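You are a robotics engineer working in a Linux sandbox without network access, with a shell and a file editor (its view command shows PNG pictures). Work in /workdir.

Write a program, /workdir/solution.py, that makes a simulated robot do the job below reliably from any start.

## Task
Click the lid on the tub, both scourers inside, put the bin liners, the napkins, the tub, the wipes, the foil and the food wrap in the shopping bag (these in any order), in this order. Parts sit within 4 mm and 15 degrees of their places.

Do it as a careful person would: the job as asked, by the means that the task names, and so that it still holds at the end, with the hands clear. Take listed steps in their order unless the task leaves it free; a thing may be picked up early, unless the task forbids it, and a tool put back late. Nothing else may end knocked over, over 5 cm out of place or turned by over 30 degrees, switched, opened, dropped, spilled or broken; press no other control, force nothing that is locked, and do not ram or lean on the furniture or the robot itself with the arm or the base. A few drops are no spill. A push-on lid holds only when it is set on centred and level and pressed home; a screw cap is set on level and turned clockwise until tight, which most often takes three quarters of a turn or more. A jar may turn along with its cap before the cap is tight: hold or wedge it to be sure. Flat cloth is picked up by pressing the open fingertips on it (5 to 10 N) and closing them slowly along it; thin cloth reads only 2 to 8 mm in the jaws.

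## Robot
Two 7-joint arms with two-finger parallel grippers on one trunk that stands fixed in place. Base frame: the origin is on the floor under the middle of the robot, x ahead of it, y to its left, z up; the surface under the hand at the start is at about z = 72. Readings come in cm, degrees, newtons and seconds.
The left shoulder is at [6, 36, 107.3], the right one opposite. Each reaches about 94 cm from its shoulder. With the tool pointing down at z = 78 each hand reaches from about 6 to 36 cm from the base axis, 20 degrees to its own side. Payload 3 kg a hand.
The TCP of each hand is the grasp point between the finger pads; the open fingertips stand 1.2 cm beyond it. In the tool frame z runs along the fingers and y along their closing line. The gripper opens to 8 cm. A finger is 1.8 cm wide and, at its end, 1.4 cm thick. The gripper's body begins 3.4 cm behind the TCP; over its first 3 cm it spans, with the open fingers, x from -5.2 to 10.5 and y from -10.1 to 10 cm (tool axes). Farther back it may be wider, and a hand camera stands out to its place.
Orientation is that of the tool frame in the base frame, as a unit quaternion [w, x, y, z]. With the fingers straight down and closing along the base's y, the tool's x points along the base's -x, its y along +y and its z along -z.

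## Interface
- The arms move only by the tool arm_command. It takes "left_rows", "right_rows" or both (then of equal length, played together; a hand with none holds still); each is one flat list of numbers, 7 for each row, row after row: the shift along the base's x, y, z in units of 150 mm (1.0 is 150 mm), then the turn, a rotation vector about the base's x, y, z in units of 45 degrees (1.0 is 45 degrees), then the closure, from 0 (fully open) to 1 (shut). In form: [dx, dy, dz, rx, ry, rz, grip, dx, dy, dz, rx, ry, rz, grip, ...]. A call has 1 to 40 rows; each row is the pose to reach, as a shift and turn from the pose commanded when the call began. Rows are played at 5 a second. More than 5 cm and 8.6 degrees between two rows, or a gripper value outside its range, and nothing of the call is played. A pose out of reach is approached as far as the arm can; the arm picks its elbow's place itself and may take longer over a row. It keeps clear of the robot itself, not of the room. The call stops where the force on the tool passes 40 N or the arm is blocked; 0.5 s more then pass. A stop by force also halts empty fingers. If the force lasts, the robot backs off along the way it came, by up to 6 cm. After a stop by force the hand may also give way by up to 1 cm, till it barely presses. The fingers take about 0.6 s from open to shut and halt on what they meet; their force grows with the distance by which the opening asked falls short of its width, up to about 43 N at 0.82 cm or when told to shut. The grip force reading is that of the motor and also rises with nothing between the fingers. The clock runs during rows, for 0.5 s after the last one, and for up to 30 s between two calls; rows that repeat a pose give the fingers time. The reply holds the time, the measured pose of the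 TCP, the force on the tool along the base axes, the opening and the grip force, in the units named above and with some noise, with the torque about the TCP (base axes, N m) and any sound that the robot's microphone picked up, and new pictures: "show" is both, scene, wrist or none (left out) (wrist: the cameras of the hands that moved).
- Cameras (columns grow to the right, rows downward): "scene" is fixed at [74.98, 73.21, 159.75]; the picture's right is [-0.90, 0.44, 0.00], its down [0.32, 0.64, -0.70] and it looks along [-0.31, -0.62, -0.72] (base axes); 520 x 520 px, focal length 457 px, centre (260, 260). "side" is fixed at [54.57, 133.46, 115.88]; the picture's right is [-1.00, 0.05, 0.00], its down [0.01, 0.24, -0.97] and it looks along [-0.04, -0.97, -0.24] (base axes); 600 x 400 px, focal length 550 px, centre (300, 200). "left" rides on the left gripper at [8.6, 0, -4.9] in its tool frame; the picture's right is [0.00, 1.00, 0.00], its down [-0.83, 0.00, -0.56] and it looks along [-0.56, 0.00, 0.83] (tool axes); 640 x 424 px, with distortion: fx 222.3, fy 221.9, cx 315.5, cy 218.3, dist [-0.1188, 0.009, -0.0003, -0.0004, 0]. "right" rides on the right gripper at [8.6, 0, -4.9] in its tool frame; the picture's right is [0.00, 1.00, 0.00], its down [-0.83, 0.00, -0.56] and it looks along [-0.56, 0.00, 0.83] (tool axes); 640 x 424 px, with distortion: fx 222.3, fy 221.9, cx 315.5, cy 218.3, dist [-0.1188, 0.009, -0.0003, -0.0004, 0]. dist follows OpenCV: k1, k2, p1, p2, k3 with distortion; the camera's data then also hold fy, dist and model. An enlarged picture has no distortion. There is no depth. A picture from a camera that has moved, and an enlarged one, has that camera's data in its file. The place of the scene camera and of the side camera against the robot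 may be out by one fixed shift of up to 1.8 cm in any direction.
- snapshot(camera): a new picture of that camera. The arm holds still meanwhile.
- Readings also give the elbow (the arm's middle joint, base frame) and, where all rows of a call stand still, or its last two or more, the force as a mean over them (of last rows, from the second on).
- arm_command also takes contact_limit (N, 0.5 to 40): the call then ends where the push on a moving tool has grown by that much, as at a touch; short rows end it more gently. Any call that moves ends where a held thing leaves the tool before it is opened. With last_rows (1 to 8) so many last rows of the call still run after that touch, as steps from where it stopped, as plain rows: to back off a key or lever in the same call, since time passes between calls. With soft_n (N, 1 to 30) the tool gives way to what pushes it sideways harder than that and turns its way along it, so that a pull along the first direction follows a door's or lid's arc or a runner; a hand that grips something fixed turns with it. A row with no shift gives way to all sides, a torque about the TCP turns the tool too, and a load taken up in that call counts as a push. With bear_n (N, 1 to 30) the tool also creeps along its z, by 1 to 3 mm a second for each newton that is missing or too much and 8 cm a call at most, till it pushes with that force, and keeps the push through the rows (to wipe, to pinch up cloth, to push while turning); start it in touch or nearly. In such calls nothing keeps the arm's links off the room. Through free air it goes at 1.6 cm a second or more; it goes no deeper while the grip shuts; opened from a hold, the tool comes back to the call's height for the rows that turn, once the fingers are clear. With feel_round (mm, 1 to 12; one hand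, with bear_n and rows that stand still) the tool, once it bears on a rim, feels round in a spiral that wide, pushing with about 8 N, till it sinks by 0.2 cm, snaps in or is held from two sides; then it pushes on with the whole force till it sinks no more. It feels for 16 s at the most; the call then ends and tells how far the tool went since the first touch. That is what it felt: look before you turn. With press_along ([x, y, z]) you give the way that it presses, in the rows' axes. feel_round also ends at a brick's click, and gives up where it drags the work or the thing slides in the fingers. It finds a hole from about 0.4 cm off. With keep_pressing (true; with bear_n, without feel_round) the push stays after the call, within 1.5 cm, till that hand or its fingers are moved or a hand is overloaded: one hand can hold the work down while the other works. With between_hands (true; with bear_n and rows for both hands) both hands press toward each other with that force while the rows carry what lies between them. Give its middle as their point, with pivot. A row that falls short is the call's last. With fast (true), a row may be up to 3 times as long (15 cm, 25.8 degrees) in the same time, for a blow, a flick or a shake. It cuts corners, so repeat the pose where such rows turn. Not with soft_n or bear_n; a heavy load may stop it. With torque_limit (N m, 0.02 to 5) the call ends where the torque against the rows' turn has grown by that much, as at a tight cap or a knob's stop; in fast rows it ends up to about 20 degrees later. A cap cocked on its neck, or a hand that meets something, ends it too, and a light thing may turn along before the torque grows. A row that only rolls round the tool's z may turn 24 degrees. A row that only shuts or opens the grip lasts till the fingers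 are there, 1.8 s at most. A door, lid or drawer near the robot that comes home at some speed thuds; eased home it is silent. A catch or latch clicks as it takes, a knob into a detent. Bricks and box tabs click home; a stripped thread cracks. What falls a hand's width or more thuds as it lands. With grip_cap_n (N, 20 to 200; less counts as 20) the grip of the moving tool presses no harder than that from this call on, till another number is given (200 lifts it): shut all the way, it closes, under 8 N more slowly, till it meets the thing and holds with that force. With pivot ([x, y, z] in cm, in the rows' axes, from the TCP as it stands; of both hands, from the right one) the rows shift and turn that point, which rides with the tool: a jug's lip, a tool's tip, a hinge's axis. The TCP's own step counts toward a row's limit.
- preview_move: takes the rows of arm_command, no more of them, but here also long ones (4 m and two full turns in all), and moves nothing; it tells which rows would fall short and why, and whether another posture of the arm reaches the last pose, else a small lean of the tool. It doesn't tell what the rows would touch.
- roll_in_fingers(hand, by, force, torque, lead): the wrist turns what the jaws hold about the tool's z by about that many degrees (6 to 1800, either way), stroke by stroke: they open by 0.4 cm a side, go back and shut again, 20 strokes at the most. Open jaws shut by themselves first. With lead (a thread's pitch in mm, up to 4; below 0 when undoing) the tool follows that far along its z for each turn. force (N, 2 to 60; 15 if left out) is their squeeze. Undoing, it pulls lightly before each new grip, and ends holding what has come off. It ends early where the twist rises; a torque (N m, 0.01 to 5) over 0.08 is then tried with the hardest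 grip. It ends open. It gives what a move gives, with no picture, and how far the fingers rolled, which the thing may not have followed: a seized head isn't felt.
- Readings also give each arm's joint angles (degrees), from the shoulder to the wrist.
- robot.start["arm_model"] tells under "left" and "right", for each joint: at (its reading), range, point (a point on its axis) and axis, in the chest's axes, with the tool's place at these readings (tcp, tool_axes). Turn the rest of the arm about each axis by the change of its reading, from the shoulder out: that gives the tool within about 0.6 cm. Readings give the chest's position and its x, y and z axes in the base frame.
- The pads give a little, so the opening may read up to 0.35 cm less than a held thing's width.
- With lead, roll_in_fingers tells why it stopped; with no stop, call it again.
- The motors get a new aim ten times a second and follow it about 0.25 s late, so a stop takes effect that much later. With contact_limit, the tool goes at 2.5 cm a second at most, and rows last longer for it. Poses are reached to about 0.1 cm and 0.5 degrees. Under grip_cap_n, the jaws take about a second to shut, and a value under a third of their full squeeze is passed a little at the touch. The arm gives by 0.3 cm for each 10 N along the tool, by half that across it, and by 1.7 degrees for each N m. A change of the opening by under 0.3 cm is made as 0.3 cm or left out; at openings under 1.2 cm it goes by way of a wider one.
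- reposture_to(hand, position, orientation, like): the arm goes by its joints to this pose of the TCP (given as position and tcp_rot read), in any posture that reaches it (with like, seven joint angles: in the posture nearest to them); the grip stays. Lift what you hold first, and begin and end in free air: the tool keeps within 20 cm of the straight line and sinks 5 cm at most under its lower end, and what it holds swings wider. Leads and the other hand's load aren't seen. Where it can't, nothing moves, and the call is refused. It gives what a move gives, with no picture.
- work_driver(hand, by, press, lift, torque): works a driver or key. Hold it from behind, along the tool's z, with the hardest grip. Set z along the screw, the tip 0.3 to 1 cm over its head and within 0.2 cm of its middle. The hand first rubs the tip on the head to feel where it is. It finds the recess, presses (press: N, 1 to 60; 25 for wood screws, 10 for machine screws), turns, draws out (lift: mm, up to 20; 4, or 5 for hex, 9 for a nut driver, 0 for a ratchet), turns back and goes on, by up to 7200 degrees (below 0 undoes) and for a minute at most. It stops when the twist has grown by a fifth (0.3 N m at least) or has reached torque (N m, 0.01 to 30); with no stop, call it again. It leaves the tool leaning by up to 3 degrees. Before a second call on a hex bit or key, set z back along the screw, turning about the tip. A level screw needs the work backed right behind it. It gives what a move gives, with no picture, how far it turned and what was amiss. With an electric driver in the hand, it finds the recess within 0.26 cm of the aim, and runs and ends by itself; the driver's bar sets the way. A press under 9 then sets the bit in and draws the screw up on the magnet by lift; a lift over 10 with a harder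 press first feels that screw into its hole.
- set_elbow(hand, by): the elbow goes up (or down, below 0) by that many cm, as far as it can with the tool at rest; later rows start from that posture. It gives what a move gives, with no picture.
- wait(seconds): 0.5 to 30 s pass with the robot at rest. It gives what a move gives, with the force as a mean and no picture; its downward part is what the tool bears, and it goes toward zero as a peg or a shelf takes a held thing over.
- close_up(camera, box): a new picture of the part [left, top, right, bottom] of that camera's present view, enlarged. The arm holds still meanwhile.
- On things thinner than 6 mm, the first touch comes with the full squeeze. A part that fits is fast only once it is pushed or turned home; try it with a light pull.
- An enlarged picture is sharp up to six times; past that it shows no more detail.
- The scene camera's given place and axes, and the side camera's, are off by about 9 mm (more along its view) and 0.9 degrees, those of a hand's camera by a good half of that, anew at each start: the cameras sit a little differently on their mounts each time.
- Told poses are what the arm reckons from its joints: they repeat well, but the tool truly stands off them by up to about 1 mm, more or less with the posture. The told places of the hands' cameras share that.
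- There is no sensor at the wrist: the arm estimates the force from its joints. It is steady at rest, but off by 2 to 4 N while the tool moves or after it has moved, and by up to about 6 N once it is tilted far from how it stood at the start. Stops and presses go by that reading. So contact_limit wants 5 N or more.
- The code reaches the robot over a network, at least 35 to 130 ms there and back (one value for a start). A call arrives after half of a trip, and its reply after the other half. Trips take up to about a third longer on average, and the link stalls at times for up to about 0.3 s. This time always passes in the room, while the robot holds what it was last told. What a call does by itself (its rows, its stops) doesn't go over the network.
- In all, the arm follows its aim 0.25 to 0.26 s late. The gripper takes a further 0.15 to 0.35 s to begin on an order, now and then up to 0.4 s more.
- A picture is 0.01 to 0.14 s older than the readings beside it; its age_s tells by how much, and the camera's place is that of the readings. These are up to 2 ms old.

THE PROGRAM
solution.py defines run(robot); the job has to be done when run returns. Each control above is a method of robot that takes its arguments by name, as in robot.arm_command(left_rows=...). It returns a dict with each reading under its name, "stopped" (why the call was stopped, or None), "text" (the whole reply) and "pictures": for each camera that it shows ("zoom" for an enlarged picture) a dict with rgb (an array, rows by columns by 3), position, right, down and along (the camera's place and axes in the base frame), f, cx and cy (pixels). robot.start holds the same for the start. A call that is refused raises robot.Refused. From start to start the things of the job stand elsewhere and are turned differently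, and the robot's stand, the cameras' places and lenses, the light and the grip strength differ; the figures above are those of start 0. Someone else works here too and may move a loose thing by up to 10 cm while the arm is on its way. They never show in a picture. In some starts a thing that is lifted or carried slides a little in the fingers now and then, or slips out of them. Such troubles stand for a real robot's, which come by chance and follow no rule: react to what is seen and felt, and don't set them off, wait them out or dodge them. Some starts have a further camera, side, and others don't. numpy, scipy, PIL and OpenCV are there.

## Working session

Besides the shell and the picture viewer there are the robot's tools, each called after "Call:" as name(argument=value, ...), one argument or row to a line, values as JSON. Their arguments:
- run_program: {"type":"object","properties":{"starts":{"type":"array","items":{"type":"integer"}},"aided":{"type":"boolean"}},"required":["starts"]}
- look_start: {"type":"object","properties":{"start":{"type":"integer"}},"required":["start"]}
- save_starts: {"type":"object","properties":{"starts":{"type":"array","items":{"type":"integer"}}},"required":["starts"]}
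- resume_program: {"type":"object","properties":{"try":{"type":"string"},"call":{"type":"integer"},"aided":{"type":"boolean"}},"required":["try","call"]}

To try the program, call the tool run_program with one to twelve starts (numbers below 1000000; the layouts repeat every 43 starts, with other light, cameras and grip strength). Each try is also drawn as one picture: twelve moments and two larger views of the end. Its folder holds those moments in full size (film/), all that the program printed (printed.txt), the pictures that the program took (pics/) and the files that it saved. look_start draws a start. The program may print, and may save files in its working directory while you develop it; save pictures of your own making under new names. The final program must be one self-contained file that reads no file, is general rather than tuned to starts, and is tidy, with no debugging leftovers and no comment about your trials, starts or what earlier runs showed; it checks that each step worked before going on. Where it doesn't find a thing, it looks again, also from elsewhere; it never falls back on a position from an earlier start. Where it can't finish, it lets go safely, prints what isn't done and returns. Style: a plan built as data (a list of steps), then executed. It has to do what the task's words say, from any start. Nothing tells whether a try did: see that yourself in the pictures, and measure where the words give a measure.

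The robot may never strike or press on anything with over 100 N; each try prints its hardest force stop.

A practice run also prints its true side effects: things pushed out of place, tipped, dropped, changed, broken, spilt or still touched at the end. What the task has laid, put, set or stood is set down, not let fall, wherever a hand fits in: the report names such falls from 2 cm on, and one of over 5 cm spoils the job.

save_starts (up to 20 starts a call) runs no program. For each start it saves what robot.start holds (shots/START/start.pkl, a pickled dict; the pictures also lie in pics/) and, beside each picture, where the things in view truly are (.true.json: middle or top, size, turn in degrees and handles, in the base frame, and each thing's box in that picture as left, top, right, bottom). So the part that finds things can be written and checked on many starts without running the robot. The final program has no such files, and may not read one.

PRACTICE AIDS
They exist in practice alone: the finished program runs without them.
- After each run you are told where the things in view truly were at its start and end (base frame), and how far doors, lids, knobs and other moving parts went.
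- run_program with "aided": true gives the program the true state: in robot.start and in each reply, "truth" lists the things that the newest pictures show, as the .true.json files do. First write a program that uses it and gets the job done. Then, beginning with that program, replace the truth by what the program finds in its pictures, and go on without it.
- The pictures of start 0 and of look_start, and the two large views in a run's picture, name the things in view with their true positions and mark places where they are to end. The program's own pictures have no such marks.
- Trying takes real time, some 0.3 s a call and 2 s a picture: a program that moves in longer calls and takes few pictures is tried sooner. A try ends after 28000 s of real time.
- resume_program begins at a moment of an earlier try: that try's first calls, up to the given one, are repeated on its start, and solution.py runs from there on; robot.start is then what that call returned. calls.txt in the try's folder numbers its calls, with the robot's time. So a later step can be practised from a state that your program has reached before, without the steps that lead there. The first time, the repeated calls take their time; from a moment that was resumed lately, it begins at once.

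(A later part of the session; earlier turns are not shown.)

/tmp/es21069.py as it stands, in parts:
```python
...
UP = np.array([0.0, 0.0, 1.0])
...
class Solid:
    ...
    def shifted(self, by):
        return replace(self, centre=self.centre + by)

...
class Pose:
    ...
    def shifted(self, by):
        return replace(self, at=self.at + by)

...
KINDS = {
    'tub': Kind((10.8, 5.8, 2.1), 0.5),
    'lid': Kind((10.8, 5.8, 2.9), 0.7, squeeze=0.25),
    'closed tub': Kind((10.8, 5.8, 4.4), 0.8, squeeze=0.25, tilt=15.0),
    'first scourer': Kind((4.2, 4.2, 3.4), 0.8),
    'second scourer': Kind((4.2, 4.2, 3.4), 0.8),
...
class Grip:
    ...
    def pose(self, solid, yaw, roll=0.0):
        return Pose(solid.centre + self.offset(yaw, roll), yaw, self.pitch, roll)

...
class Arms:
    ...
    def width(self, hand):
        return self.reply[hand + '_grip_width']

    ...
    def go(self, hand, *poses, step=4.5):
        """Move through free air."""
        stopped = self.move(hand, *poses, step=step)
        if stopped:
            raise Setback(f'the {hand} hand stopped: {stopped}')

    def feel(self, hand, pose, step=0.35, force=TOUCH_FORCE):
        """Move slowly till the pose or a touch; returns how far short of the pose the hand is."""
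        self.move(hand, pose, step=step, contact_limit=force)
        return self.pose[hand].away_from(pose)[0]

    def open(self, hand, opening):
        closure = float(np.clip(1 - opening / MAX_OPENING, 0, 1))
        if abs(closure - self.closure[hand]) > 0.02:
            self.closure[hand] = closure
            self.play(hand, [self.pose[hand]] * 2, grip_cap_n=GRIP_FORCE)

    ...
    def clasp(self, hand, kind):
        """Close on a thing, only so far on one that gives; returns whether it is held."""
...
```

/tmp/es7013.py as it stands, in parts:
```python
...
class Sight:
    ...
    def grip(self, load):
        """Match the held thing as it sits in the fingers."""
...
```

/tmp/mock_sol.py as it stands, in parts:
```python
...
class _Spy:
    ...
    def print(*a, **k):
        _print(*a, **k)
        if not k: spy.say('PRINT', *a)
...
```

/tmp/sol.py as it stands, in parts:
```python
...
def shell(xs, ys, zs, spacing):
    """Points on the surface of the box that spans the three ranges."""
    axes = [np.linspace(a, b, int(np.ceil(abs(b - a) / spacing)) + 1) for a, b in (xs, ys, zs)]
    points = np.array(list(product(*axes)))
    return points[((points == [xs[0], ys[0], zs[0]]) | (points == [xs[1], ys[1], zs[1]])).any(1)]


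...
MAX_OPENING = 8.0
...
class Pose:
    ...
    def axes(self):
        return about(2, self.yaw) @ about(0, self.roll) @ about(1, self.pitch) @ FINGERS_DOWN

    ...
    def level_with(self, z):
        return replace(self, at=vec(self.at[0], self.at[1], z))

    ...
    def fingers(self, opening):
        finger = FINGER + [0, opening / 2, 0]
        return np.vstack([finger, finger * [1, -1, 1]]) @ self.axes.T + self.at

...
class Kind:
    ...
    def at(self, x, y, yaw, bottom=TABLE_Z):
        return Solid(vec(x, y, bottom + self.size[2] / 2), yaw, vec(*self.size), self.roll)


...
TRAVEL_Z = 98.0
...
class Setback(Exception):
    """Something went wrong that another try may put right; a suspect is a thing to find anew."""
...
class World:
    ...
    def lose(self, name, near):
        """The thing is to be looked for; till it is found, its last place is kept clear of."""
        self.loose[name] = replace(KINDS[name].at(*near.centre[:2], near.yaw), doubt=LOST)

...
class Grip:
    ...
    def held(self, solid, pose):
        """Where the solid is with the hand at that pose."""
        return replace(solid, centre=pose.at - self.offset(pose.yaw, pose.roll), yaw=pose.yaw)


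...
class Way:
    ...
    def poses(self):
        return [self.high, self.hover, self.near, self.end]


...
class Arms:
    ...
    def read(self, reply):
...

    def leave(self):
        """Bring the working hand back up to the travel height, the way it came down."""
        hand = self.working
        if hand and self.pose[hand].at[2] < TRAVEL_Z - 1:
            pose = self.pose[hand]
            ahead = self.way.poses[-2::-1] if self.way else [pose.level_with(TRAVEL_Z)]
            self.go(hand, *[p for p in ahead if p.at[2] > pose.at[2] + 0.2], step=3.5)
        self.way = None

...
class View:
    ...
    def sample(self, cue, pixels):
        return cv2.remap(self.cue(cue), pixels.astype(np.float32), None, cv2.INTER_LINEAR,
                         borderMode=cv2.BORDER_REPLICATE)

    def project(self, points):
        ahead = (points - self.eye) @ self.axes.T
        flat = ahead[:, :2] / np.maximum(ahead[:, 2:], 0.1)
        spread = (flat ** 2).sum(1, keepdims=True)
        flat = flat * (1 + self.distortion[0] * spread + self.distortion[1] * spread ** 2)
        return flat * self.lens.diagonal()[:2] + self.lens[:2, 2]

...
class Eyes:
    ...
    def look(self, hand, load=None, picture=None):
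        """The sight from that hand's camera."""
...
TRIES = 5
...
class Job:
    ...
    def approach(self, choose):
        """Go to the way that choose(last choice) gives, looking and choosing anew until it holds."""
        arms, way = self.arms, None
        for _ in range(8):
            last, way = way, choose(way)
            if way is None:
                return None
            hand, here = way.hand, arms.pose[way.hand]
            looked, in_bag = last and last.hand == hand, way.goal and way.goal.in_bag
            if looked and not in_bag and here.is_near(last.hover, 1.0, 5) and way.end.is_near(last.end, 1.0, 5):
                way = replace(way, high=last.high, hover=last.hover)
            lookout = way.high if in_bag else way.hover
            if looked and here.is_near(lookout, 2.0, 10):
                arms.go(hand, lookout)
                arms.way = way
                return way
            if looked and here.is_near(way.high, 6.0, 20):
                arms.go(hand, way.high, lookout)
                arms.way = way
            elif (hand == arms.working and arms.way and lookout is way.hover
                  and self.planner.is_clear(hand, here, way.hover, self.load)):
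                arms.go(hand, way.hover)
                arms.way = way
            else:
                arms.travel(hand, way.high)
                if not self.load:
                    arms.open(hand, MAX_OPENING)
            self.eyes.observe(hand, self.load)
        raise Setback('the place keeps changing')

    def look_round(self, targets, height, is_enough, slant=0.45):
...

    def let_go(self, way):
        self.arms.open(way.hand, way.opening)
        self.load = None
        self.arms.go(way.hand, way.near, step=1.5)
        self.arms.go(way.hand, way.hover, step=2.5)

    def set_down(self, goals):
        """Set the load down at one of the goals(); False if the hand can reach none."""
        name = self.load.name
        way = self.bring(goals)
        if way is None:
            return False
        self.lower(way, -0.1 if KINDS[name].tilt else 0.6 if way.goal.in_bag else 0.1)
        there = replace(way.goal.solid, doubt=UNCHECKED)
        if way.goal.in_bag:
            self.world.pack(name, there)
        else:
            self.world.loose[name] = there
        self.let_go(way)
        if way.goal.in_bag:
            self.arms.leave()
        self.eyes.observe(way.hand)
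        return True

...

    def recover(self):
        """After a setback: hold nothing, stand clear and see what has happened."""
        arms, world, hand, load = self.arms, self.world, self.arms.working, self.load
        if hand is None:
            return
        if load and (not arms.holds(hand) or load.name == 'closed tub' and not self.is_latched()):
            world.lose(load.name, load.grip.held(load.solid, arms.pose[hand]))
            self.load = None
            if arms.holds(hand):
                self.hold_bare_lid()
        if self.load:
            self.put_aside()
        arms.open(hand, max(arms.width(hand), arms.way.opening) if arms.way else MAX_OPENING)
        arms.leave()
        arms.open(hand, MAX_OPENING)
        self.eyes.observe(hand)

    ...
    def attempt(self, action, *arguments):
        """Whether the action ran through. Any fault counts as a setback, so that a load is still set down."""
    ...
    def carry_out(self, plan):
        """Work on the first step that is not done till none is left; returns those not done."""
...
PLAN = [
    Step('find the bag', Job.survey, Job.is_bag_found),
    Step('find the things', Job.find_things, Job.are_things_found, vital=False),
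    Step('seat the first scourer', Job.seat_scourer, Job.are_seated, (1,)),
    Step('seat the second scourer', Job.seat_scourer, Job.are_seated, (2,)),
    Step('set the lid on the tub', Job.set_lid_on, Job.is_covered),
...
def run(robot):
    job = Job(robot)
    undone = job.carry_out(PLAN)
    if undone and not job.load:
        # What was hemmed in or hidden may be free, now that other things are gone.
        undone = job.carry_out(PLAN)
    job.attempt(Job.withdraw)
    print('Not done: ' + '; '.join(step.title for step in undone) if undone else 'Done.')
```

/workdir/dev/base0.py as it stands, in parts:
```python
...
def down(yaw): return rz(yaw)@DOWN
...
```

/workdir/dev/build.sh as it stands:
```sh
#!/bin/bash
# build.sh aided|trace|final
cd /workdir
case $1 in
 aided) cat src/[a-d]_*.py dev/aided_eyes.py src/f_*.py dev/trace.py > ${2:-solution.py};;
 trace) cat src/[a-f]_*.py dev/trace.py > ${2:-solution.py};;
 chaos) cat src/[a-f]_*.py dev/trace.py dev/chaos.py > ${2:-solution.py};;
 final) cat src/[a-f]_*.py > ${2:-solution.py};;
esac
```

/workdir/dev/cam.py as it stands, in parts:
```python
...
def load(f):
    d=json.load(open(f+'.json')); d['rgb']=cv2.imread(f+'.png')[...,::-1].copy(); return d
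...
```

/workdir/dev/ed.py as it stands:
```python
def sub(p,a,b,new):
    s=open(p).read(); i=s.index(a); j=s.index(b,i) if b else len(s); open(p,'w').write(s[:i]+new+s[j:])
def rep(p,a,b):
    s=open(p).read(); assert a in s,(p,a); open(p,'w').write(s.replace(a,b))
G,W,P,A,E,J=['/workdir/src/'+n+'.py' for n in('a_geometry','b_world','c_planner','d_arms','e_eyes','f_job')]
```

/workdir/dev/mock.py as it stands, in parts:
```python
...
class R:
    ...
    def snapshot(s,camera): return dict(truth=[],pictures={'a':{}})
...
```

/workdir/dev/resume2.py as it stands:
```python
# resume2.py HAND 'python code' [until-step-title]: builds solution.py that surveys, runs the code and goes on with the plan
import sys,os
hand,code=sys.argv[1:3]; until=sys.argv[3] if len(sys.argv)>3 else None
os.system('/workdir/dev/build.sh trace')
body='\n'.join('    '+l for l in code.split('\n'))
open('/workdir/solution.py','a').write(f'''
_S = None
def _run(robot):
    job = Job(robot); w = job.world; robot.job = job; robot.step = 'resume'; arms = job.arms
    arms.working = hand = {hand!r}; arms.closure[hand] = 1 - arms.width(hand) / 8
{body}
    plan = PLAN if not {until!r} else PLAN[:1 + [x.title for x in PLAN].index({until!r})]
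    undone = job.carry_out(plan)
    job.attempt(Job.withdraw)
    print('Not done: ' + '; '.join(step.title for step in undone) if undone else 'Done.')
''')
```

```bash
cd /workdir && cat src/e_eyes.py
```

```text
# --------------------------------------------------------------------------- seeing

# Hue, its tolerance and the least saturation of each product colour.
COLOURS = {'blue': (219, 14, 0.3), 'pale blue': (222, 22, 0.09), 'amber': (46, 7, 0.35), 'yellow': (56, 9, 0.25),
           'lime': (92, 22, 0.25), 'green': (146, 22, 0.16), 'teal': (192, 16, 0.13)}
CAMERA_AXIS = unit(vec(-0.56, 0.0, 0.83))
STRONG_MATCH, GOOD_MATCH, POOR_MATCH = 0.78, 0.58, 0.4
SHAPE_SLACK = 0.3       # how far a real outline may stray from its model


def ramp(values, low, high):
    return np.clip((values - low) / (high - low), 0, 1)


def camera_roll(degrees):
    return Rotation.from_rotvec(degrees * CAMERA_AXIS, degrees=True).as_matrix()


class View:
    """One picture of a hand camera: its geometry, and maps of the cues that tell things apart.

    The mounting is how the camera sits off its told place: a shift in the tool's frame, and a roll.
    """

    def __init__(self, picture, pose, mounting=(0.0, 0.0, 0.0, 0.0)):
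        self.pose = pose
        turn = pose.axes @ camera_roll(mounting[3]) @ pose.axes.T
        self.eye = picture['position'] + pose.axes @ mounting[:3]
        self.axes = np.array([picture['right'], picture['down'], picture['along']]) @ turn.T
        self.lens = np.array([[picture['f'], 0, picture['cx']], [0, picture['fy'], picture['cy']], [0, 0, 1]])
        self.distortion = np.asarray(picture['dist'], float)
        rgb = cv2.GaussianBlur(picture['rgb'].astype(np.float32), (0, 0), 0.8) + 4
        sample = rgb[:2 * len(rgb) // 3:4, ::4].reshape(-1, 3)
        sample = sample[sample.sum(1) >= np.percentile(sample.sum(1), 40)]
        cast = np.median(sample / sample.mean(1, keepdims=True), axis=0)
        self.rgb = rgb / (cast * np.median(sample.mean(1)))
        self.hsv = cv2.cvtColor(self.rgb, cv2.COLOR_RGB2HSV)
        self.light = np.log(self.rgb.mean(2))
        self.cues = {'dark': -self.light, **dict.fromkeys(('light', 'edge', 'crease'), 3 * self.light)}

    def cue(self, name):
        if name not in self.cues:
            hue, saturation = self.hsv[..., 0], self.hsv[..., 1]
            if name == 'black':
                cue = ramp(-self.light, 0.5, 1.3) * (1 - ramp(saturation, 0.15, 0.3))
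            elif name == 'steel':
                grain = np.abs(self.light - cv2.GaussianBlur(self.light, (0, 0), 2.0))
                grain = cv2.morphologyEx(grain, cv2.MORPH_CLOSE, np.ones((3, 3)))
                cue = ramp(cv2.medianBlur(grain, 5), 0.02, 0.08) * (1 - ramp(saturation, 0.15, 0.3))
            else:
                middle, tolerance, least = COLOURS[name]
                off = np.abs(nearest_turn(hue - middle, 0))
                cue = (1 - ramp(off, 0.6 * tolerance, 1.4 * tolerance)) * ramp(saturation, 0.4 * least, 1.6 * least)
            self.cues[name] = cue.astype(np.float32)
        return self.cues[name]

    def sample(self, cue, pixels):
        return cv2.remap(self.cue(cue), pixels.astype(np.float32), None, cv2.INTER_LINEAR,
                         borderMode=cv2.BORDER_REPLICATE)

    def project(self, points):
        ahead = (points - self.eye) @ self.axes.T
        flat = ahead[:, :2] / np.maximum(ahead[:, 2:], 0.1)
        spread = (flat ** 2).sum(1, keepdims=True)
        flat = flat * (1 + self.distortion[0] * spread + self.distortion[1] * spread ** 2)
        return flat * self.lens.diagonal()[:2] + self.lens[:2, 2]

    def on_level(self, pixels, z):
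        """Where the rays through the pixels meet that height; far off for those that do not."""
        flat = cv2.undistortPoints(np.reshape(pixels, (-1, 1, 2)).astype(float), self.lens, self.distortion)[:, 0]
        rays = np.column_stack([flat, np.ones(len(flat))]) @ self.axes
        return self.eye + rays * (z - self.eye[2]) / np.minimum(rays[:, 2:], -0.01)

    def in_frame(self, pixels):
        return ((pixels > 3) & (pixels < np.subtract(self.light.shape[::-1], 4))).all(1)

    def outline(self, corners, number):
        """Points along the outline of a convex shape as this camera sees it, and their tangents."""
        rays = corners - self.eye
        ahead = unit((rays / np.linalg.norm(rays, axis=1, keepdims=True)).mean(0))
        right = unit(np.cross(self.axes[1], ahead))
        flat = rays @ np.transpose([right, np.cross(ahead, right)]) / np.maximum(rays @ ahead, 0.01)[:, None]
        ring = corners[cv2.convexHull(flat.astype(np.float32), returnPoints=False)[:, 0]]
        sides = np.roll(ring, -1, axis=0) - ring
        lengths = np.linalg.norm(sides, axis=1)
        along = (np.arange(number) + 0.5) * lengths.sum() / number
        side = np.searchsorted(lengths.cumsum(), along)
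        tangents = sides[side] / lengths[side, None]
        return ring[side] + tangents * (along - (lengths.cumsum() - lengths)[side])[:, None], tangents

    def steps(self, cue, pixels, normals, offsets):
        """How well the cue steps down going outwards, at half-pixel offsets along each normal."""
        def beside(by):
            return self.sample(cue, pixels[:, None] + (offsets + by)[:, None] * normals[:, None])

        step = beside(-1.5) - beside(1.5)
        if cue == 'crease':
            step = np.minimum(beside(-3.5), beside(3.5) + 0.1) - beside(0.0)
        step = np.abs(step) if cue == 'edge' else np.maximum(step, 0)
        return 1.3 * step / (step + 0.35)


@dataclass
class Match:
    values: np.ndarray = None
    score: float = 0.0      # how much of the outlines in sight the picture bears out
    weakest: float = 0.0    # the score of the part that fits worst
    seen: float = 0.0       # how much is in sight of the part that is most hidden
    solid: Solid = None

    @property
    def merit(self):
        return (self.score + self.weakest) / 2 * min(1.0, 0.55 + 0.55 * self.seen)

    @property
    def is_sure(self):
        return self.merit > GOOD_MATCH and self.solid.doubt < UNCHECKED

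    def merged(self, known, period=180):
        """The place that the match and what was known give together, unless the thing has moved."""
        if known is None:
            return self.solid
        solid = replace(self.solid, yaw=nearest_turn(self.solid.yaw, known.yaw, period))
        shift, turn = known.centre - solid.centre, known.yaw - solid.yaw
        moved = np.linalg.norm(shift) + np.radians(abs(turn)) * abs(solid.size[0] - solid.size[1]) / 2
        if moved > 2 * (solid.doubt + known.doubt):
            return solid
        share = 1 / (1 + (known.doubt / solid.doubt) ** 4)
        return replace(solid, centre=solid.centre + share * shift, yaw=solid.yaw + share * turn,
                       doubt=min(solid.doubt, known.doubt), proof=max(solid.proof, known.proof))


@lru_cache(maxsize=None)
def lattice(dimensions):
    return np.array(sorted(product(range(-4, 5), repeat=dimensions), key=np.linalg.norm), float)


def match(view, parts, place, values, spans, in_sight, rounds=4):
    """Search ever more finely for the values that lay the parts' outlines on the picture.

    Each part is a cue and the corners of a convex shape; place(values) gives their turn and shift.
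    """
    values, strides, found = np.array(values, float), np.array(spans, float) / 4, None
    start, trials = values, lattice(len(values))
    for _ in range(rounds):
        turn, shift = place(values)
        points, tangents = (np.vstack(rows) for rows in zip(*(view.outline(corners @ turn.T + shift, 60)
                                                              for _, corners in parts)))
        pixels = view.project(points)
        shown = view.in_frame(pixels) & in_sight(points)
        if shown.mean() < 0.15:
            return Match(values)
        points, pixels, part = points[shown], pixels[shown], np.flatnonzero(shown) // 60
        normals = (view.project(points + 0.01 * tangents[shown]) - pixels) @ [[0, -1], [1, 0]]
        normals /= np.linalg.norm(normals, axis=1, keepdims=True) + 1e-9
        own = (points - shift) @ turn
        moves = np.array([5 * ((view.project(own @ moved.T + to) - pixels) * normals).sum(1)
                          for moved, to in map(place, values + np.diag(strides) / 5)])
        reach = int(min(8 * np.abs(moves).sum(0).max() + 2, 200))
        offsets = np.arange(-reach, reach + 1) / 2
        steps = np.vstack([view.steps(parts[i][0], pixels[part == i], normals[part == i], offsets)
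                           for i in np.unique(part)])
        slack = max(1.5 * np.linalg.norm(moves, axis=0).mean(),
                    SHAPE_SLACK * view.lens[0, 0] / np.linalg.norm(points - view.eye, axis=1).mean())
        hill = -(np.arange(-int(2 * slack), int(2 * slack) + 1)[None] / (2 * slack)) ** 2
        steps = ndimage.grey_dilation(steps, structure=0.8 * hill, mode='nearest')
        index = np.clip(np.rint(2 * trials @ moves).astype(int) + reach, 0, 2 * reach)
        support = steps[np.arange(len(steps)), index]
        tried = values + trials * strides
        best = (support.mean(1) - 0.01 * (((tried - start) / spans) ** 2).sum(1)).argmax()
        values, support = tried[best], support[best]
        scores = [support[part == i].mean() for i in np.unique(part) if (part == i).sum() >= 12]
        found = Match(values, support.mean(), min(scores, default=0.0), shown.reshape(-1, 60).mean(1).min())
        strides = strides / 2.6
    return found


def slab(length, width, heights, radius=0.0, shift=0.0):
    """Corners of a block with rounded upright edges."""
    arc = [radius * (heading(angle)[:2] - 1) + [length / 2, width / 2] for angle in (0, 30, 60, 90)]
    corners = [(shift + a * x, b * y, z) for (x, y), a, b, z in product(arc, (1, -1), (1, -1), heights)]
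    return np.unique(corners, axis=0)


def drum(start, end, radius):
    return np.array([(x, *(radius * heading(angle)[:2])) for x in (start, end) for angle in range(0, 360, 15)])


def ball(radius, height):
    levels = np.linspace(-height / 2, height / 2, 9)
    return np.vstack([drum(z, z, np.sqrt(radius ** 2 - z ** 2))[::2, ::-1] for z in levels])


TUB = np.vstack([slab(10.6, 5.6, (-1.05, 0.45), 0.8), slab(10.1, 5.2, (1.05,), 0.8)])
SCOURER = [('steel', ball(2.25, 3.4)), ('edge', ball(1.9, 3.4))]
LINERS = np.vstack([drum(-4.2, 4.2, 2.2), drum(-3.9, 3.9, 2.5)])
NAPKINS = slab(10.7, 5.3, (-1.9, 1.9), 0.3)
# The outlines by which each thing is known, about its middle; the first is the one searched for.
LOOKS = {
    'tub': [('blue', TUB)],
    'lid': [('amber', slab(4.9, 2.2, (1.45,)))],
    'closed tub': [('amber', slab(4.9, 2.2, (2.2,))), ('pale blue', TUB - 1.15 * UP)],
    'first scourer': SCOURER,
    'second scourer': SCOURER,
    'bin liners': [('black', LINERS), ('edge', LINERS)],
    'napkins': [('teal', NAPKINS), ('edge', NAPKINS)],
    'wipes': [('lime', np.vstack([slab(12.5, 5.7, (0.0,)), slab(8.8, 5.0, (-1.4, 1.4))]))],
    'foil': [('green', slab(4.9, 4.0, (2.1,), shift=8.25)), ('edge', slab(21.4, 4.2, (2.1,)))],
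    'food wrap': [('yellow', drum(3.0, 10.3, 2.1)), ('edge', drum(-10.3, 10.3, 2.1))],
}
# A box that has fallen onto its side or its top shows a stripe along an upper edge instead of its mark.
OVERTURNED_LOOKS = {'foil': [('green', slab(21.4, 0.6, (1.5, 2.1)) + [0, 1.8, 0]), LOOKS['foil'][1]]}
BAG_LOOK = [('light', slab(19.9, 30.1, (-8.9,))), ('crease', slab(20.6, 30.8, (-8.9,)))]
HANDLE_LOOK = [('light', np.array([(-2.3 + 7.1 * x, 7.2 * y, 7.9 - 3.0 * x)
                                   for x, y, _ in map(heading, range(-90, 91, 15))]))]
TABLE_LOOK = [('light', slab(*TABLE.size[:2], (0.0,)))]
PADS = [('dark', np.array(list(product((0.87,), side * vec(4.0, 4.9), (-0.5, 0.94))))) for side in (1, -1)]


def ways_up(name):
    """Whether the thing is looked for upright only, or also overturned."""
    return (False, True) if name in OVERTURNED_LOOKS else (False,)


def best_of(matches):
    return max(matches, key=lambda found: found.merit, default=Match())


class Sight:
    """What one picture shows of the world."""

    def __init__(self, view, world, opening, load):
        self.view, self.world = view, world
        self.hand = [Solid(vec(0, 0, -7.0), 0.0, vec(4.4, 20.4, 7.2))]
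        self.hand += [Solid(vec(0, side * (opening / 2 + out), z), 0.0, vec(2.2, width, height))
                      for side in (1, -1) for out, width, z, height in ((0.7, 1.8, 0.1, 2.6), (1.8, 2.0, -2.3, 2.6))]
        self.held = [replace(load.grip.held(load.solid, view.pose), size=load.solid.size + 0.8)] if load else []

    def past_hand(self, points):
        pose = self.view.pose
        eye, points = ((part - pose.at) @ pose.axes for part in (self.view.eye, points))
        return ~np.any([box.hides(eye, points) for box in self.hand], axis=0)

    def past_bag(self, points):
        bag, eye = self.world.bag, self.view.eye
        if bag is None:
            return True
        if bag.distance(eye) < 0:
            return bag.distance(points) < 0.2
        at_rim = points + (eye - points) * ((bag.top - points[:, 2]) / (eye[2] - points[:, 2]))[:, None]
        through_top = (np.abs(bag.inner(at_rim)[:, :2]) < bag.size[:2] / 2 - 0.7).all(1) & (eye[2] > bag.top)
        return np.where(bag.distance(points) < 0.2, through_top, ~bag.hides(eye, points, 0.3))

    def past_things(self, *ignored):
        """A test of which points nothing hides, but for the things named."""
        world = self.world
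        solids = self.held + [solid for solid in world.others(*ignored) if solid.doubt < LOST]
        solids += [world.from_bag(solid) for name, solid in world.packed.items() if name not in ignored]

        def in_sight(points):
            shown = self.past_hand(points) & ('bag' in ignored or self.past_bag(points))
            for solid in solids:
                shown &= ~solid.hides(self.view.eye, points, -0.2)
            return shown
        return in_sight

    def fit(self, parts, solid, span, in_sight, rounds=4, turn=10.0, pivot=0.0):
        """Shift and turn a level solid, about a point along it, till its outlines match."""
        def place(values):
            return about(2, values[2]), vec(*values[:2], solid.centre[2]) - pivot * heading(values[2])

        found = match(self.view, parts, place, [*solid.outer([pivot, 0, 0])[:2], solid.yaw], (span, span, turn),
                      in_sight, rounds)
        centre = place(found.values)[1]
        away = self.view.eye - centre
        doubt = (0.05 + 0.006 * (away @ away) / max(away[2], 1.0)) / max(found.seen, 0.1) ** 2
        found.solid = replace(solid, centre=centre, yaw=found.values[2], doubt=doubt, proof=found.merit)
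        return found

    def best_fit(self, parts, guesses, span, in_sight, turn=10.0, pivot=0.0):
        rough = sorted((self.fit(parts, guess, span, in_sight, 1, turn, pivot) for guess in guesses),
                       key=lambda found: -found.merit)
        return best_of(self.fit(parts, found.solid, span / 2, in_sight, 4, turn, pivot) for found in rough[:4])

    def table(self):
        guesses = [TABLE.at(x, y, 0.0) for x in range(40, 91, 10) for y in range(-40, 41, 10)]
        return self.best_fit(TABLE_LOOK, guesses, 6.0, self.past_hand, turn=4.0)

    def bag(self):
        """Match the bag's floor, which shows from above the opening and keeps its shape."""
        known, eye, in_sight = self.world.bag, self.view.eye, self.past_things('bag')
        if eye[2] < TRAVEL_Z or known and (np.abs(known.inner(eye)[:2]) > known.size[:2] / 2 + 4).any():
            return Match()
        found = self.fit(BAG_LOOK, known, 1.5, in_sight, turn=3.0) if known else Match()
        if found.merit < GOOD_MATCH:
            guesses = [BAG.at(*eye[:2] + (x, y), self.world.table.yaw + turn)
                       for x, y, turn in product(range(-12, 13, 4), range(-16, 17, 4), (0, 14, -14))]
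            found = self.best_fit(BAG_LOOK, guesses, 2.6, in_sight, turn=8.0)
        if found.merit < GOOD_MATCH + 0.06:
            return Match()
        from_high = eye[2] > found.solid.top + 20 and found.seen > 0.85
        return replace(found, solid=replace(found.solid, doubt=0.3 if from_high else 0.9))

    def drooping_handles(self):
        """The handles whose bows lie over the opening; None unless seen from high above it."""
        def droops(bag):
            return self.fit(HANDLE_LOOK, bag, 1.2, lambda points: bag.inner(points)[:, 0] > -0.8, 2, 4.0).score > 0.78

        bag, eye = self.world.bag, self.view.eye
        if eye[2] < bag.top + 20 or (np.abs(bag.inner(eye)[:2]) > bag.size[:2] / 2 + 2).any():
            return None
        return [side for side, turn in ((1, 0), (-1, 180)) if droops(replace(bag, yaw=bag.yaw + turn))]

    def clear_view(self, name, on_wall=False):
        ignored = ('tub', *SCOURERS) if name in SCOURERS else ('tub', name) if name == 'closed tub' else (name,)
        return self.past_things('bag', *ignored) if on_wall else self.past_things(*ignored)

    def would_show(self, name, solid):
        """Whether the thing could not be missed, were it there."""
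        eye, points = self.view.eye, solid.surface()
        shown = self.view.in_frame(self.view.project(points)) & self.clear_view(name)(points)
        for handle in self.world.handles():
            shown &= ~handle.hides(eye, points) | (handle.distance(eye) < 0)
        away = eye - solid.centre
        return shown.mean() > 0.8 and away @ away < 65 * away[2]

    def track(self, name, solid, span=1.5):
        """Match the thing near where it should be."""
        in_sight = self.clear_view(name, name in self.world.loose and self.world.is_on_wall(solid))
        parts = OVERTURNED_LOOKS[name][1:] if solid.overturned else LOOKS[name]
        fits = [self.fit(parts, replace(solid, yaw=solid.yaw + flip), span, in_sight)
                for flip in range(0, KINDS[name].period, 180)]
        if name == 'closed tub' and fits[0].merit < STRONG_MATCH:
            # A loose lid may lie askew: its label and the tub are matched apart, and the jaws aim between them.
            label, tub = (self.fit([part], solid, span, in_sight) for part in LOOKS[name])
            midway = tub.solid.shifted((label.solid.centre - tub.solid.centre) / 2)
            fits.append(replace(tub, weakest=min(label.score, tub.score), solid=midway))
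        return best_of(fits)

    def search(self, name, bottom, is_possible, on_wall=False, overturned=False):
        """Match the thing, lying at that height, wherever its colour shows."""
        parts = (OVERTURNED_LOOKS if overturned else LOOKS)[name]
        cue, corners = parts[0]
        pivot, kind, in_sight = corners[:, 0].mean(), KINDS[name], self.clear_view(name, on_wall)
        mask = (self.view.cue(cue) > 0.5).astype(np.uint8)
        mask = mask if overturned else cv2.morphologyEx(mask, cv2.MORPH_OPEN, np.ones((3, 3)))
        pixels = 2 * np.argwhere(mask[::2, ::2])[:, ::-1]
        if len(pixels) < 4:
            return Match()
        spots = self.view.on_level(pixels, bottom + kind.size[2] / 2 + corners[:, 2].mean())
        spots = spots[(self.world.table.distance(spots * [1, 1, 0] + TABLE_Z * UP) < 0.5) & in_sight(spots)]
        _, cell, counts = np.unique(spots[:, :2] // 3.0, axis=0, return_inverse=True, return_counts=True)
        yaws = (0,) if name in SCOURERS else range(0, kind.period, 20)
        shifts = (0.0, -5.5, 5.5) if overturned else (0.0, -2.8, 2.8) if name == 'bin liners' else (pivot,)
        guesses = []
        for index in np.argsort(-counts)[:24 if name in SCOURERS else 12]:
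            middle = spots[cell.ravel() == index].mean(0)
            guesses += [replace(kind.at(*(middle - shift * heading(yaw))[:2], yaw, bottom), overturned=overturned)
                        for yaw, shift in product(yaws, shifts)]
        found = self.best_fit(parts, filter(is_possible, guesses), 2.4, in_sight, 12.0, pivot)
        if name == 'closed tub' and found.solid and found.merit < STRONG_MATCH:
            found = self.track(name, found.solid, 2.0)
        return found if found.solid and is_possible(found.solid) else Match()


class Eyes:
    """Keeps the world up to date from the hand cameras' pictures."""

    def __init__(self, robot, world, arms):
        self.robot, self.world, self.arms = robot, world, arms
        self.mountings = {hand: [] for hand in SHOULDERS}

    def calibrate(self, hand, picture):
        """Find how the camera sits on its mount from where the open finger pads show."""
        view = View(picture, self.arms.pose[hand])

        def place(mounting):
            back, axes = camera_roll(-mounting[3]), view.pose.axes
            return axes @ back, view.pose.at + axes @ (CAMERA_AT - back @ (CAMERA_AT + mounting[:3]))

        def fit(guess, rounds):
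            return match(view, PADS, place, guess, (0.7, 0.7, 1.0, 1.2), lambda points: True, rounds)

        rough = sorted((fit((0.8 * x, 0.8 * y, 1.3 * z, 0), 2) for x, y, z in product((-1, 0, 1), repeat=3)),
                       key=lambda found: -found.merit)
        found = best_of(fit(found.values, 5) for found in rough[:3])
        if found.score > 0.72:
            self.mountings[hand].append(found.values)

    def look(self, hand, load=None, picture=None):
        """The sight from that hand's camera."""
        opening = self.arms.width(hand)
        picture = picture or self.robot.snapshot(camera=hand)['pictures'][hand]
        if opening > MAX_OPENING - 0.1 and len(self.mountings[hand]) < 5:
            self.calibrate(hand, picture)
        view = View(picture, self.arms.pose[hand], np.median(self.mountings[hand] or [np.zeros(4)], axis=0))
        return Sight(view, self.world, opening, load)

    def has_moved(self, hand, name):
        known = self.world.loose[name]
        found = self.look(hand).track(name, known)
        return found.merit < POOR_MATCH or found.is_sure and np.linalg.norm(found.solid.centre - known.centre) > 0.9

    def observe(self, hand, load=None, picture=None):
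        """Learn from a picture of that hand's camera; returns where the camera was."""
        world, sight = self.world, self.look(hand, load, picture)
        if world.table is None:
            found = sight.table()
            world.table = found.solid if found.merit > GOOD_MATCH else None
        if world.table:
            self.update_bag(sight)
        if world.bag:
            self.update_things(sight, load and load.name)
        return sight.view.eye

    def update_bag(self, sight):
        world, found = self.world, sight.bag()
        if found.is_sure:
            world.bag = found.merged(world.bag)
        if world.bag and world.drooping is None:
            world.drooping = sight.drooping_handles()

    def update_things(self, sight, held):
        world = self.world
        if world.is_lost('lid') and 'tub' in world.loose and len(world.seated) == len(SCOURERS):
            self.check_for_lid_on_tub(sight)
        names = [name for name in world.unbagged() if name != held]
        for name in sorted(names, key=lambda name: -KINDS[name].size[0]):
            if name not in SCOURERS:
                self.update_loose(sight, name)
        if world.is_lost('closed tub'):
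            self.check_for_bare_tub(sight)
        self.update_scourers(sight, [name for name in SCOURERS if name != held])
        for name, solid in list(world.loose.items()):
            if world.knows(name) and solid.bottom < TABLE_Z + 0.1 and not self.has_room(name, solid, solid.proof):
                world.lose(name, solid)
        for name in list(world.packed):
            self.update_packed(sight, name)

    def has_room(self, name, solid, proof):
        """Whether the thing could lie there. One thing can pass for part of another, so the
        better proof counts; scourers, which print resembles, give way to all else."""
        world, axis = self.world, solid.outer(np.outer((-0.5, 0, 0.5), (solid.size[0] - solid.size[1], 0, 0)))
        rivals = [other for other in world.others(name, *SCOURERS * (name not in SCOURERS))
                  if other.doubt < LOST and (name in SCOURERS or other.proof >= proof)]
        return (world.on_table(solid, -2.0) and all(other.distance(axis).min() > 0.8 for other in rivals)
                and (world.bag.distance(axis).min() > 0.8 or proof >= STRONG_MATCH and world.is_on_wall(solid)))

    def search_table(self, sight, name):
        def is_on_tub(solid):
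            return world.loose['tub'].distance(solid.centre) < 2.0 and all(
                world.pocket(end).distance(solid.centre) > 1.0 for end in world.seated.values())

        def has_room(solid):
            return self.has_room(name, solid, min(solid.proof, STRONG_MATCH))

        world = self.world
        found = sight.search(name, TABLE_Z, has_room)
        if name in SCOURERS and world.knows('tub') and not world.knows(name) and not found.is_sure:
            found = sight.search(name, world.loose['tub'].top - 0.5, is_on_tub)
        if world.is_lost(name) and found.merit < STRONG_MATCH:
            found = best_of([found] + [sight.search(name, TABLE_Z, has_room, on_wall=True, overturned=overturned)
                                       for overturned in ways_up(name)])
        return found

    def search_bag(self, sight, name):
        def has_room(solid):
            return world.is_in_bag(solid) and gap(solid.centre[None], others) > 0.5

        world = self.world
        if world.bag.distance(sight.view.eye * [1, 1, 0] + TABLE_Z * UP) > 2:
            return Match()
        others = [world.from_bag(solid) for other, solid in world.packed.items() if other != name]
        layers = [TABLE_Z + BAG_FLOOR, *{round(solid.top): solid.top for solid in others}.values()]
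        return best_of(sight.search(name, bottom, has_room, overturned=overturned)
                       for bottom, overturned in product(layers, ways_up(name)))

    def update_loose(self, sight, name):
        world = self.world
        known = world.loose[name] if world.knows(name) else None
        found = sight.track(name, known) if known else Match()
        unproven = not known or known.proof < STRONG_MATCH
        if found.merit < STRONG_MATCH and (unproven or np.linalg.norm(sight.view.eye - known.centre) < 60):
            elsewhere = self.search_table(sight, name)
            if elsewhere.is_sure and elsewhere.merit > found.merit + 0.05 and (
                    not known or elsewhere.merit > known.proof + 0.1
                    or np.linalg.norm(elsewhere.solid.centre - known.centre) < 12):
                found = elsewhere
        if found.is_sure:
            world.loose[name] = found.merged(known, KINDS[name].period)
        elif known and found.merit < POOR_MATCH and sight.would_show(name, known):
            world.loose[name] = replace(known, doubt=LOST)
        elif world.is_lost(name):
            found = self.search_bag(sight, name)
            if found.is_sure and found.seen > 0.85:
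                world.loose[name] = found.solid

    def check_for_lid_on_tub(self, sight):
        tub = self.world.loose['tub']
        if sight.track('closed tub', KINDS['closed tub'].at(*tub.centre[:2], tub.yaw)).is_sure:
            self.world.cover()

    def check_for_bare_tub(self, sight):
        found = self.search_table(sight, 'tub')
        if found.is_sure and found.merit > STRONG_MATCH:
            self.world.uncover()
            self.world.loose['tub'] = found.solid
            self.update_loose(sight, 'lid')

    def update_scourers(self, sight, names):
        """Note which pockets of the open tub are filled, and follow the scourers that are in none."""
        world = self.world
        for end in (1, -1) if world.knows('tub') else ():
            pocket = world.pocket(end)
            found = sight.track(SCOURERS[0], pocket, 1.2)
            doubt, off = found.solid.doubt, np.linalg.norm(found.solid.centre - pocket.centre)
            sitter = next((name for name in world.seated if world.seated[name] == end), None)
            missing = [name for name in names if name in world.loose
                       and (not world.knows(name) or pocket.distance(world.loose[name].centre) < 0)]
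            if sitter and doubt < 0.25 and (found.merit < 0.47 or found.merit > 0.7 and off > 1.0):
                del world.seated[sitter]
                world.lose(sitter, pocket)
            elif missing and not sitter and doubt < 0.3 and found.merit > 0.5 and off < 0.4 + 2 * doubt:
                del world.loose[missing[0]]
                world.seated[missing[0]] = end
        for name in names:
            if name not in world.seated:
                self.update_loose(sight, name)

    def update_packed(self, sight, name):
        world = self.world
        known = world.from_bag(world.packed[name])
        found = sight.track(name, known, 2.0)
        if not found.is_sure and known.doubt >= UNCHECKED:
            found = self.search_bag(sight, name)
        if found.is_sure:
            world.pack(name, found.merged(known))
```

```bash
cd /workdir && cat > /tmp/x.txt <<'EOF'
arms.closure[hand]=1-5.55/8
end=arms.pose[hand]
def tell(s):
    r=robot._r.snapshot(camera=hand)
    print(s,arms.pose[hand].at,arms.width(hand),[(q['name'],q['centre']) for q in r['truth'] if q['name'] in('tub lid',)])
tell('start')
arms.open(hand,6.5); tell('open 6.5')
arms.open(hand,7.2); tell('open 7.2')
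arms.open(hand,8); tell('open 8')
arms.go(hand,end.shifted(4*UP),step=1.5); tell('up')
arms.feel(hand,end.shifted(-1.0*UP),step=0.25); tell('pressed')
print(arms.reply['text'])
arms.go(hand,end.shifted(4*UP),step=1.5); tell('up')
return
EOF
python3 dev/resume2.py right "$(cat /tmp/x.txt)"
```

```text
(no output)
```

Call:
resume_program(
  try="092_start7",
  call=355,
  aided=true,
)

```text
start 7: the program ran to its end; ended at 474 s after 13 calls; force stops 0; side effects: none; picture: runs/093_start7/film.png
truly, at the start (base frame, cm): tub middle [39.6, 16.6, 73.0], turned 133.0 degrees; steel scourer middle [39.3, 40.6, 73.7], turned 142.0 degrees; steel scourer middle [51.7, 19.4, 73.7], turned -32.0 degrees; tub lid middle [64.1, 24.3, 73.4], turned -30.0 degrees; bin liners middle [70.2, 10.3, 74.6], turned 49.0 degrees; shopping bag middle [47.4, -9.0, 79.2]; napkins middle [72.4, -26.4, 74.1], turned 104.0 degrees; wipes middle [57.4, -50.0, 73.6], turned -111.0 degrees; foil middle [36.5, -38.9, 74.1], turned -92.0 degrees; food wrap middle [46.1, -40.9, 74.1], turned 2.0 degrees
truly, at the end (base frame, cm): tub middle [48.6, -10.6, 87.6], turned 44.0 degrees; steel scourer middle [46.6, -12.5, 87.9], turned -57.0 degrees; steel scourer middle [50.0, -9.3, 89.2], turned -171.0 degrees; tub lid middle [48.2, -10.9, 89.3], turned -137.0 degrees; bin liners middle [43.8, -0.7, 74.6], turned -46.0 degrees; shopping bag middle [46.7, -8.9, 79.3]; napkins middle [49.6, -5.2, 78.3]; wipes middle [47.2, -13.5, 77.8]; foil middle [46.7, -7.7, 74.1], turned -138.0 degrees; food wrap middle [47.9, -16.0, 74.2], turned 130.0 degrees
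start [ 47.45 -10.24  85.94] 5.82 [('tub lid', [47.5, -10.2, 85.4])]
open 6.5 [ 47.44 -10.23  85.92] 6.53 [('tub lid', [47.7, -10.4, 85.3])]
open 7.2 [ 47.44 -10.23  85.91] 7.23 [('tub lid', [48.0, -10.7, 85.3])]
open 8 [ 47.44 -10.23  85.99] 8.0 [('tub lid', [48.3, -10.9, 85.4])]
up [ 47.45 -10.24  89.92] 8.0 [('tub lid', [48.3, -10.9, 89.3])]
pressed [ 47.48 -10.19  84.92] 8.0 [('tub lid', [48.3, -10.9, 84.3])]
time: 472.2
left_position: [32.02, 47.96, 133.99]
left_tcp_rot: [0.0, -0.003, 1.0, 0.0]
left_contact_force: [-1.6, 1.4, 1.4]
left_torque: [-0.13, 0.04, 0.03]
left_grip_width: 5.93
left_finger_force: 0.0
left_joint angles: [1.1, -43.8, -13.2, 115.8, -9.5, 107.0, -11.0]
left_elbow: [-10.02, 38.2, 135.7]
right_position: [47.48, -10.19, 84.92]
right_tcp_rot: [0.119, -0.38, 0.916, 0.05]
right_contact_force: [1.5, 0.3, -0.7]
right_torque: [0.03, 0.23, 0.07]
right_grip_width: 8.0
right_finger_force: 0.1
right_joint angles: [54.2, 13.6, -16.6, 145.8, 41.6, 8.4, -46.9]
right_elbow: [16.7, -25.08, 136.21]
right joints allow a turn about the tool's z of: [190.0, -240.0]
chest position: [0.01, 0.0, 107.31]
chest axes: [[1.0, 0.0, -0.0001], [0.0, 1.0, 0.0], [0.0001, 0.0, 1.0]]
up [ 47.36 -10.26  89.96] 8.0 [('tub lid', [48.2, -10.9, 89.3])]
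end 473.9
```

```bash
cd /workdir && cat > /tmp/x.txt <<'EOF'
arms.closure[hand]=1-5.55/8
end=arms.pose[hand]
def tell(s):
    r=robot._r.snapshot(camera=hand)
    print(s,arms.pose[hand].at,arms.width(hand),arms.reply[hand+'_contact_force'],arms.reply[hand+'_finger_force'],arms.sounds,[(q['name'],q['centre']) for q in r['truth'] if q['name'] in('tub lid','tub')])
arms.open(hand,6.5)
arms.go(hand,end.shifted(4*UP),step=1.5); tell('up')
arms.go(hand,end,step=1.5)
arms.clasp(hand,KINDS['closed tub']); tell('clasp')
arms.open(hand,6.5); tell('open')
arms.feel(hand,end.shifted(-3.0*UP),step=0.25); tell('pressed')
arms.go(hand,end.shifted(4*UP),step=1.5); tell('up')
return
EOF
python3 dev/resume2.py right "$(cat /tmp/x.txt)"
```

```text
(no output)
```

Call:
resume_program(
  try="092_start7",
  call=355,
  aided=true,
)

```text
start 7: the program ran to its end; ended at 475 s after 13 calls; force stops 0; side effects: none; picture: runs/094_start7/film.png
truly, at the start (base frame, cm): tub middle [39.6, 16.6, 73.0], turned 133.0 degrees; steel scourer middle [39.3, 40.6, 73.7], turned 142.0 degrees; steel scourer middle [51.7, 19.4, 73.7], turned -32.0 degrees; tub lid middle [64.1, 24.3, 73.4], turned -30.0 degrees; bin liners middle [70.2, 10.3, 74.6], turned 49.0 degrees; shopping bag middle [47.4, -9.0, 79.2]; napkins middle [72.4, -26.4, 74.1], turned 104.0 degrees; wipes middle [57.4, -50.0, 73.6], turned -111.0 degrees; foil middle [36.5, -38.9, 74.1], turned -92.0 degrees; food wrap middle [46.1, -40.9, 74.1], turned 2.0 degrees
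truly, at the end (base frame, cm): tub middle [47.8, -10.4, 80.9], turned 44.0 degrees; steel scourer middle [46.1, -12.4, 81.7], turned -56.0 degrees; steel scourer middle [49.4, -9.0, 82.2], turned -169.0 degrees; tub lid middle [47.8, -10.6, 82.7], turned -136.0 degrees; bin liners middle [43.8, -0.7, 74.6], turned -47.0 degrees; shopping bag middle [46.7, -8.9, 79.3]; napkins middle [49.8, -5.2, 78.3]; wipes middle [47.0, -13.6, 77.8]; foil middle [46.5, -7.3, 74.1], turned -138.0 degrees; food wrap middle [47.8, -16.0, 74.2], turned 130.0 degrees
up [ 47.45 -10.23  89.99] 6.53 [1.5, -2.3, -0.4] 0.0 [] [('tub', [48.1, -10.0, 87.6]), ('tub lid', [47.8, -10.4, 89.4])]
clasp [ 47.45 -10.21  85.85] 5.82 [1.3, -0.6, 0.5] 6.1 [] [('tub', [47.8, -9.7, 83.5]), ('tub lid', [47.5, -10.1, 85.3])]
open [ 47.45 -10.21  85.85] 6.53 [1.6, -0.5, -0.2] 0.0 [] [('tub', [48.1, -10.0, 83.5]), ('tub lid', [47.8, -10.4, 85.2])]
pressed [ 47.45 -10.24  83.06] 6.53 [2.4, -1.3, 0.5] 0.0 [] [('tub', [47.8, -10.2, 80.9]), ('tub lid', [47.7, -10.3, 82.7])]
up [ 47.41 -10.28  89.91] 6.53 [-0.2, -0.8, -1.5] 0.0 [] [('tub', [47.8, -10.4, 80.9]), ('tub lid', [47.8, -10.6, 82.7])]
end 474.9
```

```bash
cd /workdir && cat > /tmp/e.py <<'EOF'
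exec(open('/workdir/dev/ed.py').read())
sub(J, '''    def let_go(self, way):''', '''    def set_down(''', '''    def let_go(self, way):
        """Open and draw back. The thin lid can stay hooked on a finger; it is then stripped off on its support."""
        arms, hand, name = self.arms, way.hand, self.load.name
        arms.open(hand, way.opening)
        self.load = None
        for _ in range(TRIES):
            arms.go(hand, way.near, step=1.5)
            arms.go(hand, way.hover, step=2.5)
            if name not in ('lid', 'closed tub') or not self.eyes.sees_lid_in_hand(hand):
                return
            arms.go(hand, way.near, step=2.5)
            arms.feel(hand, way.end.shifted(-3.0 * UP), step=0.25)
        raise Setback(f'the {name} clings to a finger')

''')
rep(J, '''            if way is None:
                return None
            hand, here''', '''            if way is None and arms.is_low():
                arms.leave()    # low down, the arm may be too cramped for a way that it can follow from above
                continue
            if way is None:
                return None
            hand, here''')
rep(A, '''    def leave(self):
        """Bring the working hand back up to the travel height, the way it came down."""
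        hand = self.working
        if hand and self.pose[hand].at[2] < TRAVEL_Z - 1:
            pose = self.pose[hand]
            ahead = self.way.poses[-2::-1] if self.way else [pose.level_with(TRAVEL_Z)]
            self.go(hand, *[p for p in ahead if p.at[2] > pose.at[2] + 0.2], step=3.5)
''', '''    def is_low(self):
        return self.working and self.pose[self.working].at[2] < TRAVEL_Z - 1

    def leave(self):
        """Bring the working hand back up to the travel height, the way it came down."""
        if self.is_low():
            pose = self.pose[self.working]
            ahead = self.way.poses[-2::-1] if self.way else [pose.level_with(TRAVEL_Z)]
            self.go(self.working, *[p for p in ahead if p.at[2] > pose.at[2] + 0.2], step=3.5)
''')
rep(J, '''            arms.open(hand, MAX_OPENING)
            self.load = arms.way = None
''', '''            arms.open(hand, MAX_OPENING)
            self.lose_load()
            arms.way = None
''')
rep(J, '''            world.lose(load.name, load.grip.held(load.solid, arms.pose[hand]))
            self.load = None
''', '''            self.lose_load()
''')
rep(J, '''        arms, world, hand, load = self.arms, self.world, self.arms.working, self.load
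''', '''        arms, hand, load = self.arms, self.arms.working, self.load
''')
rep(J, '''    def recover(self):''', '''    def lose_load(self):
        load, self.load = self.load, None
        self.world.lose(load.name, load.grip.held(load.solid, self.arms.pose[self.arms.working]))

    def recover(self):''')
sub(J, '''    undone = job.carry_out(PLAN)
    if undone and not job.load:''', '''    print('Not done''', '''    for _ in range(2):      # what was hemmed in or hidden may be free once other things are gone
        undone = job.carry_out(PLAN)
        if not job.attempt(Job.withdraw) or not undone:
            break
''')
rep(E, '''    def observe(self, hand, load=None, picture=None):''', '''    def sees_lid_in_hand(self, hand):
        """Whether the lid's label shows between the fingers."""
        view = self.look(hand).view
        label = shell((-1.5, 1.5), (-1.0, 1.0), (-0.75, -0.75), 0.25) @ view.pose.axes.T + view.pose.at
        return view.sample('amber', view.project(label)[None]).mean() > 0.3

    def observe(self, hand, load=None, picture=None):''')
EOF
python3 /tmp/e.py && dev/build.sh final /tmp/sol.py && sed -n 1,60p dev/vis.py
```

```text
# vis.py name:run_start:call[:t] ... : picture crop | cues, with the outline tracked from the truth (red); for new-style runs
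exec(open('/workdir/dev/eye.py').read())
def shot(d,k): return [s for s in run_shots('/workdir/runs/'+d.replace('_','_start')) if s['n']==int(k)][0]
def sight_of(s):
    w=world_of(s); w.table=Solid(**s['table']); v=View(pic(s),Pose(**s['pose']),s['mount']); return Sight(v,w,s['width'],load_of(s))
def truth_of(s,name,near=None):
    key={'second scourer':'first scourer','closed tub':'tub'}.get(name,name); C=[so for n,so in map(true_solid,s['truth'] or []) if n==key]
    if not C: return near
    so=min(C,key=lambda so:np.linalg.norm(so.centre-near.centre) if near else 0); return KINDS[name].at(*so.centre[:2],so.yaw,so.bottom)
if __name__=='__main__' and 'NOVIS' not in globals():
  L=[]
  for a in sys.argv[1:]:
    name,d,k=a.split(':'); s=shot(d,k); name=[n for n in KINDS if n.startswith(name)][0]; S=sight_of(s); v,w=S.view,S.world
    old=w.loose.get(name) or (w.from_bag(w.packed[name]) if name in w.packed else None); so=truth_of(s,name,old); m=S.track(name,so)
    parts=[match(v,[p],lambda x:(about(2,m.solid.yaw),m.solid.centre),[0.],[1.],S.clear_view(name),1).score for p in LOOKS[name]]
    print(a,f'merit {m.merit:.2f} seen {m.seen:.2f} doubt {m.solid.doubt:.2f}',np.round(parts,2),'off',m.solid.centre-so.centre,'true',so.centre,so.yaw,'belief',old and old.centre)
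    im=(np.clip(v.rgb*.6,0,1)**.8*255).astype(np.uint8)[...,::-1].copy(); ims=[im]+[cv2.cvtColor((np.clip(v.cue(c) if c not in('edge','dark','light') else v.light/3+.7,0,1)*255).astype(np.uint8),cv2.COLOR_GRAY2BGR) for c,_ in (LOOKS[name]*2)[:2]]
    uv=v.project(so.surface(3)).clip(0,[640,424]); lo,hi=uv.min(0),uv.max(0); r=int((hi-lo).max()*1.5+10); k=280/r; c=(lo+hi)/2; P=[]
    for x in ims:
        x=cv2.resize(cv2.getRectSubPix(x,(r,r),tuple(c)),(280,280),interpolation=cv2.INTER_CUBIC)
        for _,C in LOOKS[name]:
            for u in (v.project(v.outline(m.solid.outer(C),60)[0])-c)*k+140: cv2.circle(x,tuple(int(q) for q in u.clip(-9,999)),1,(0,0,255),-1)
        P.append(x)
    cv2.putText(P[0],f'{a} {m.merit:.2f}',(3,14),0,.5,(0,255,255),1); L.append(np.hstack(P))
  while len(L)%2: L.append(L[0]*0)
  cv2.imwrite('/tmp/a.png',np.vstack([np.hstack(L[i:i+2]) for i in range(0,len(L),2)]))
```

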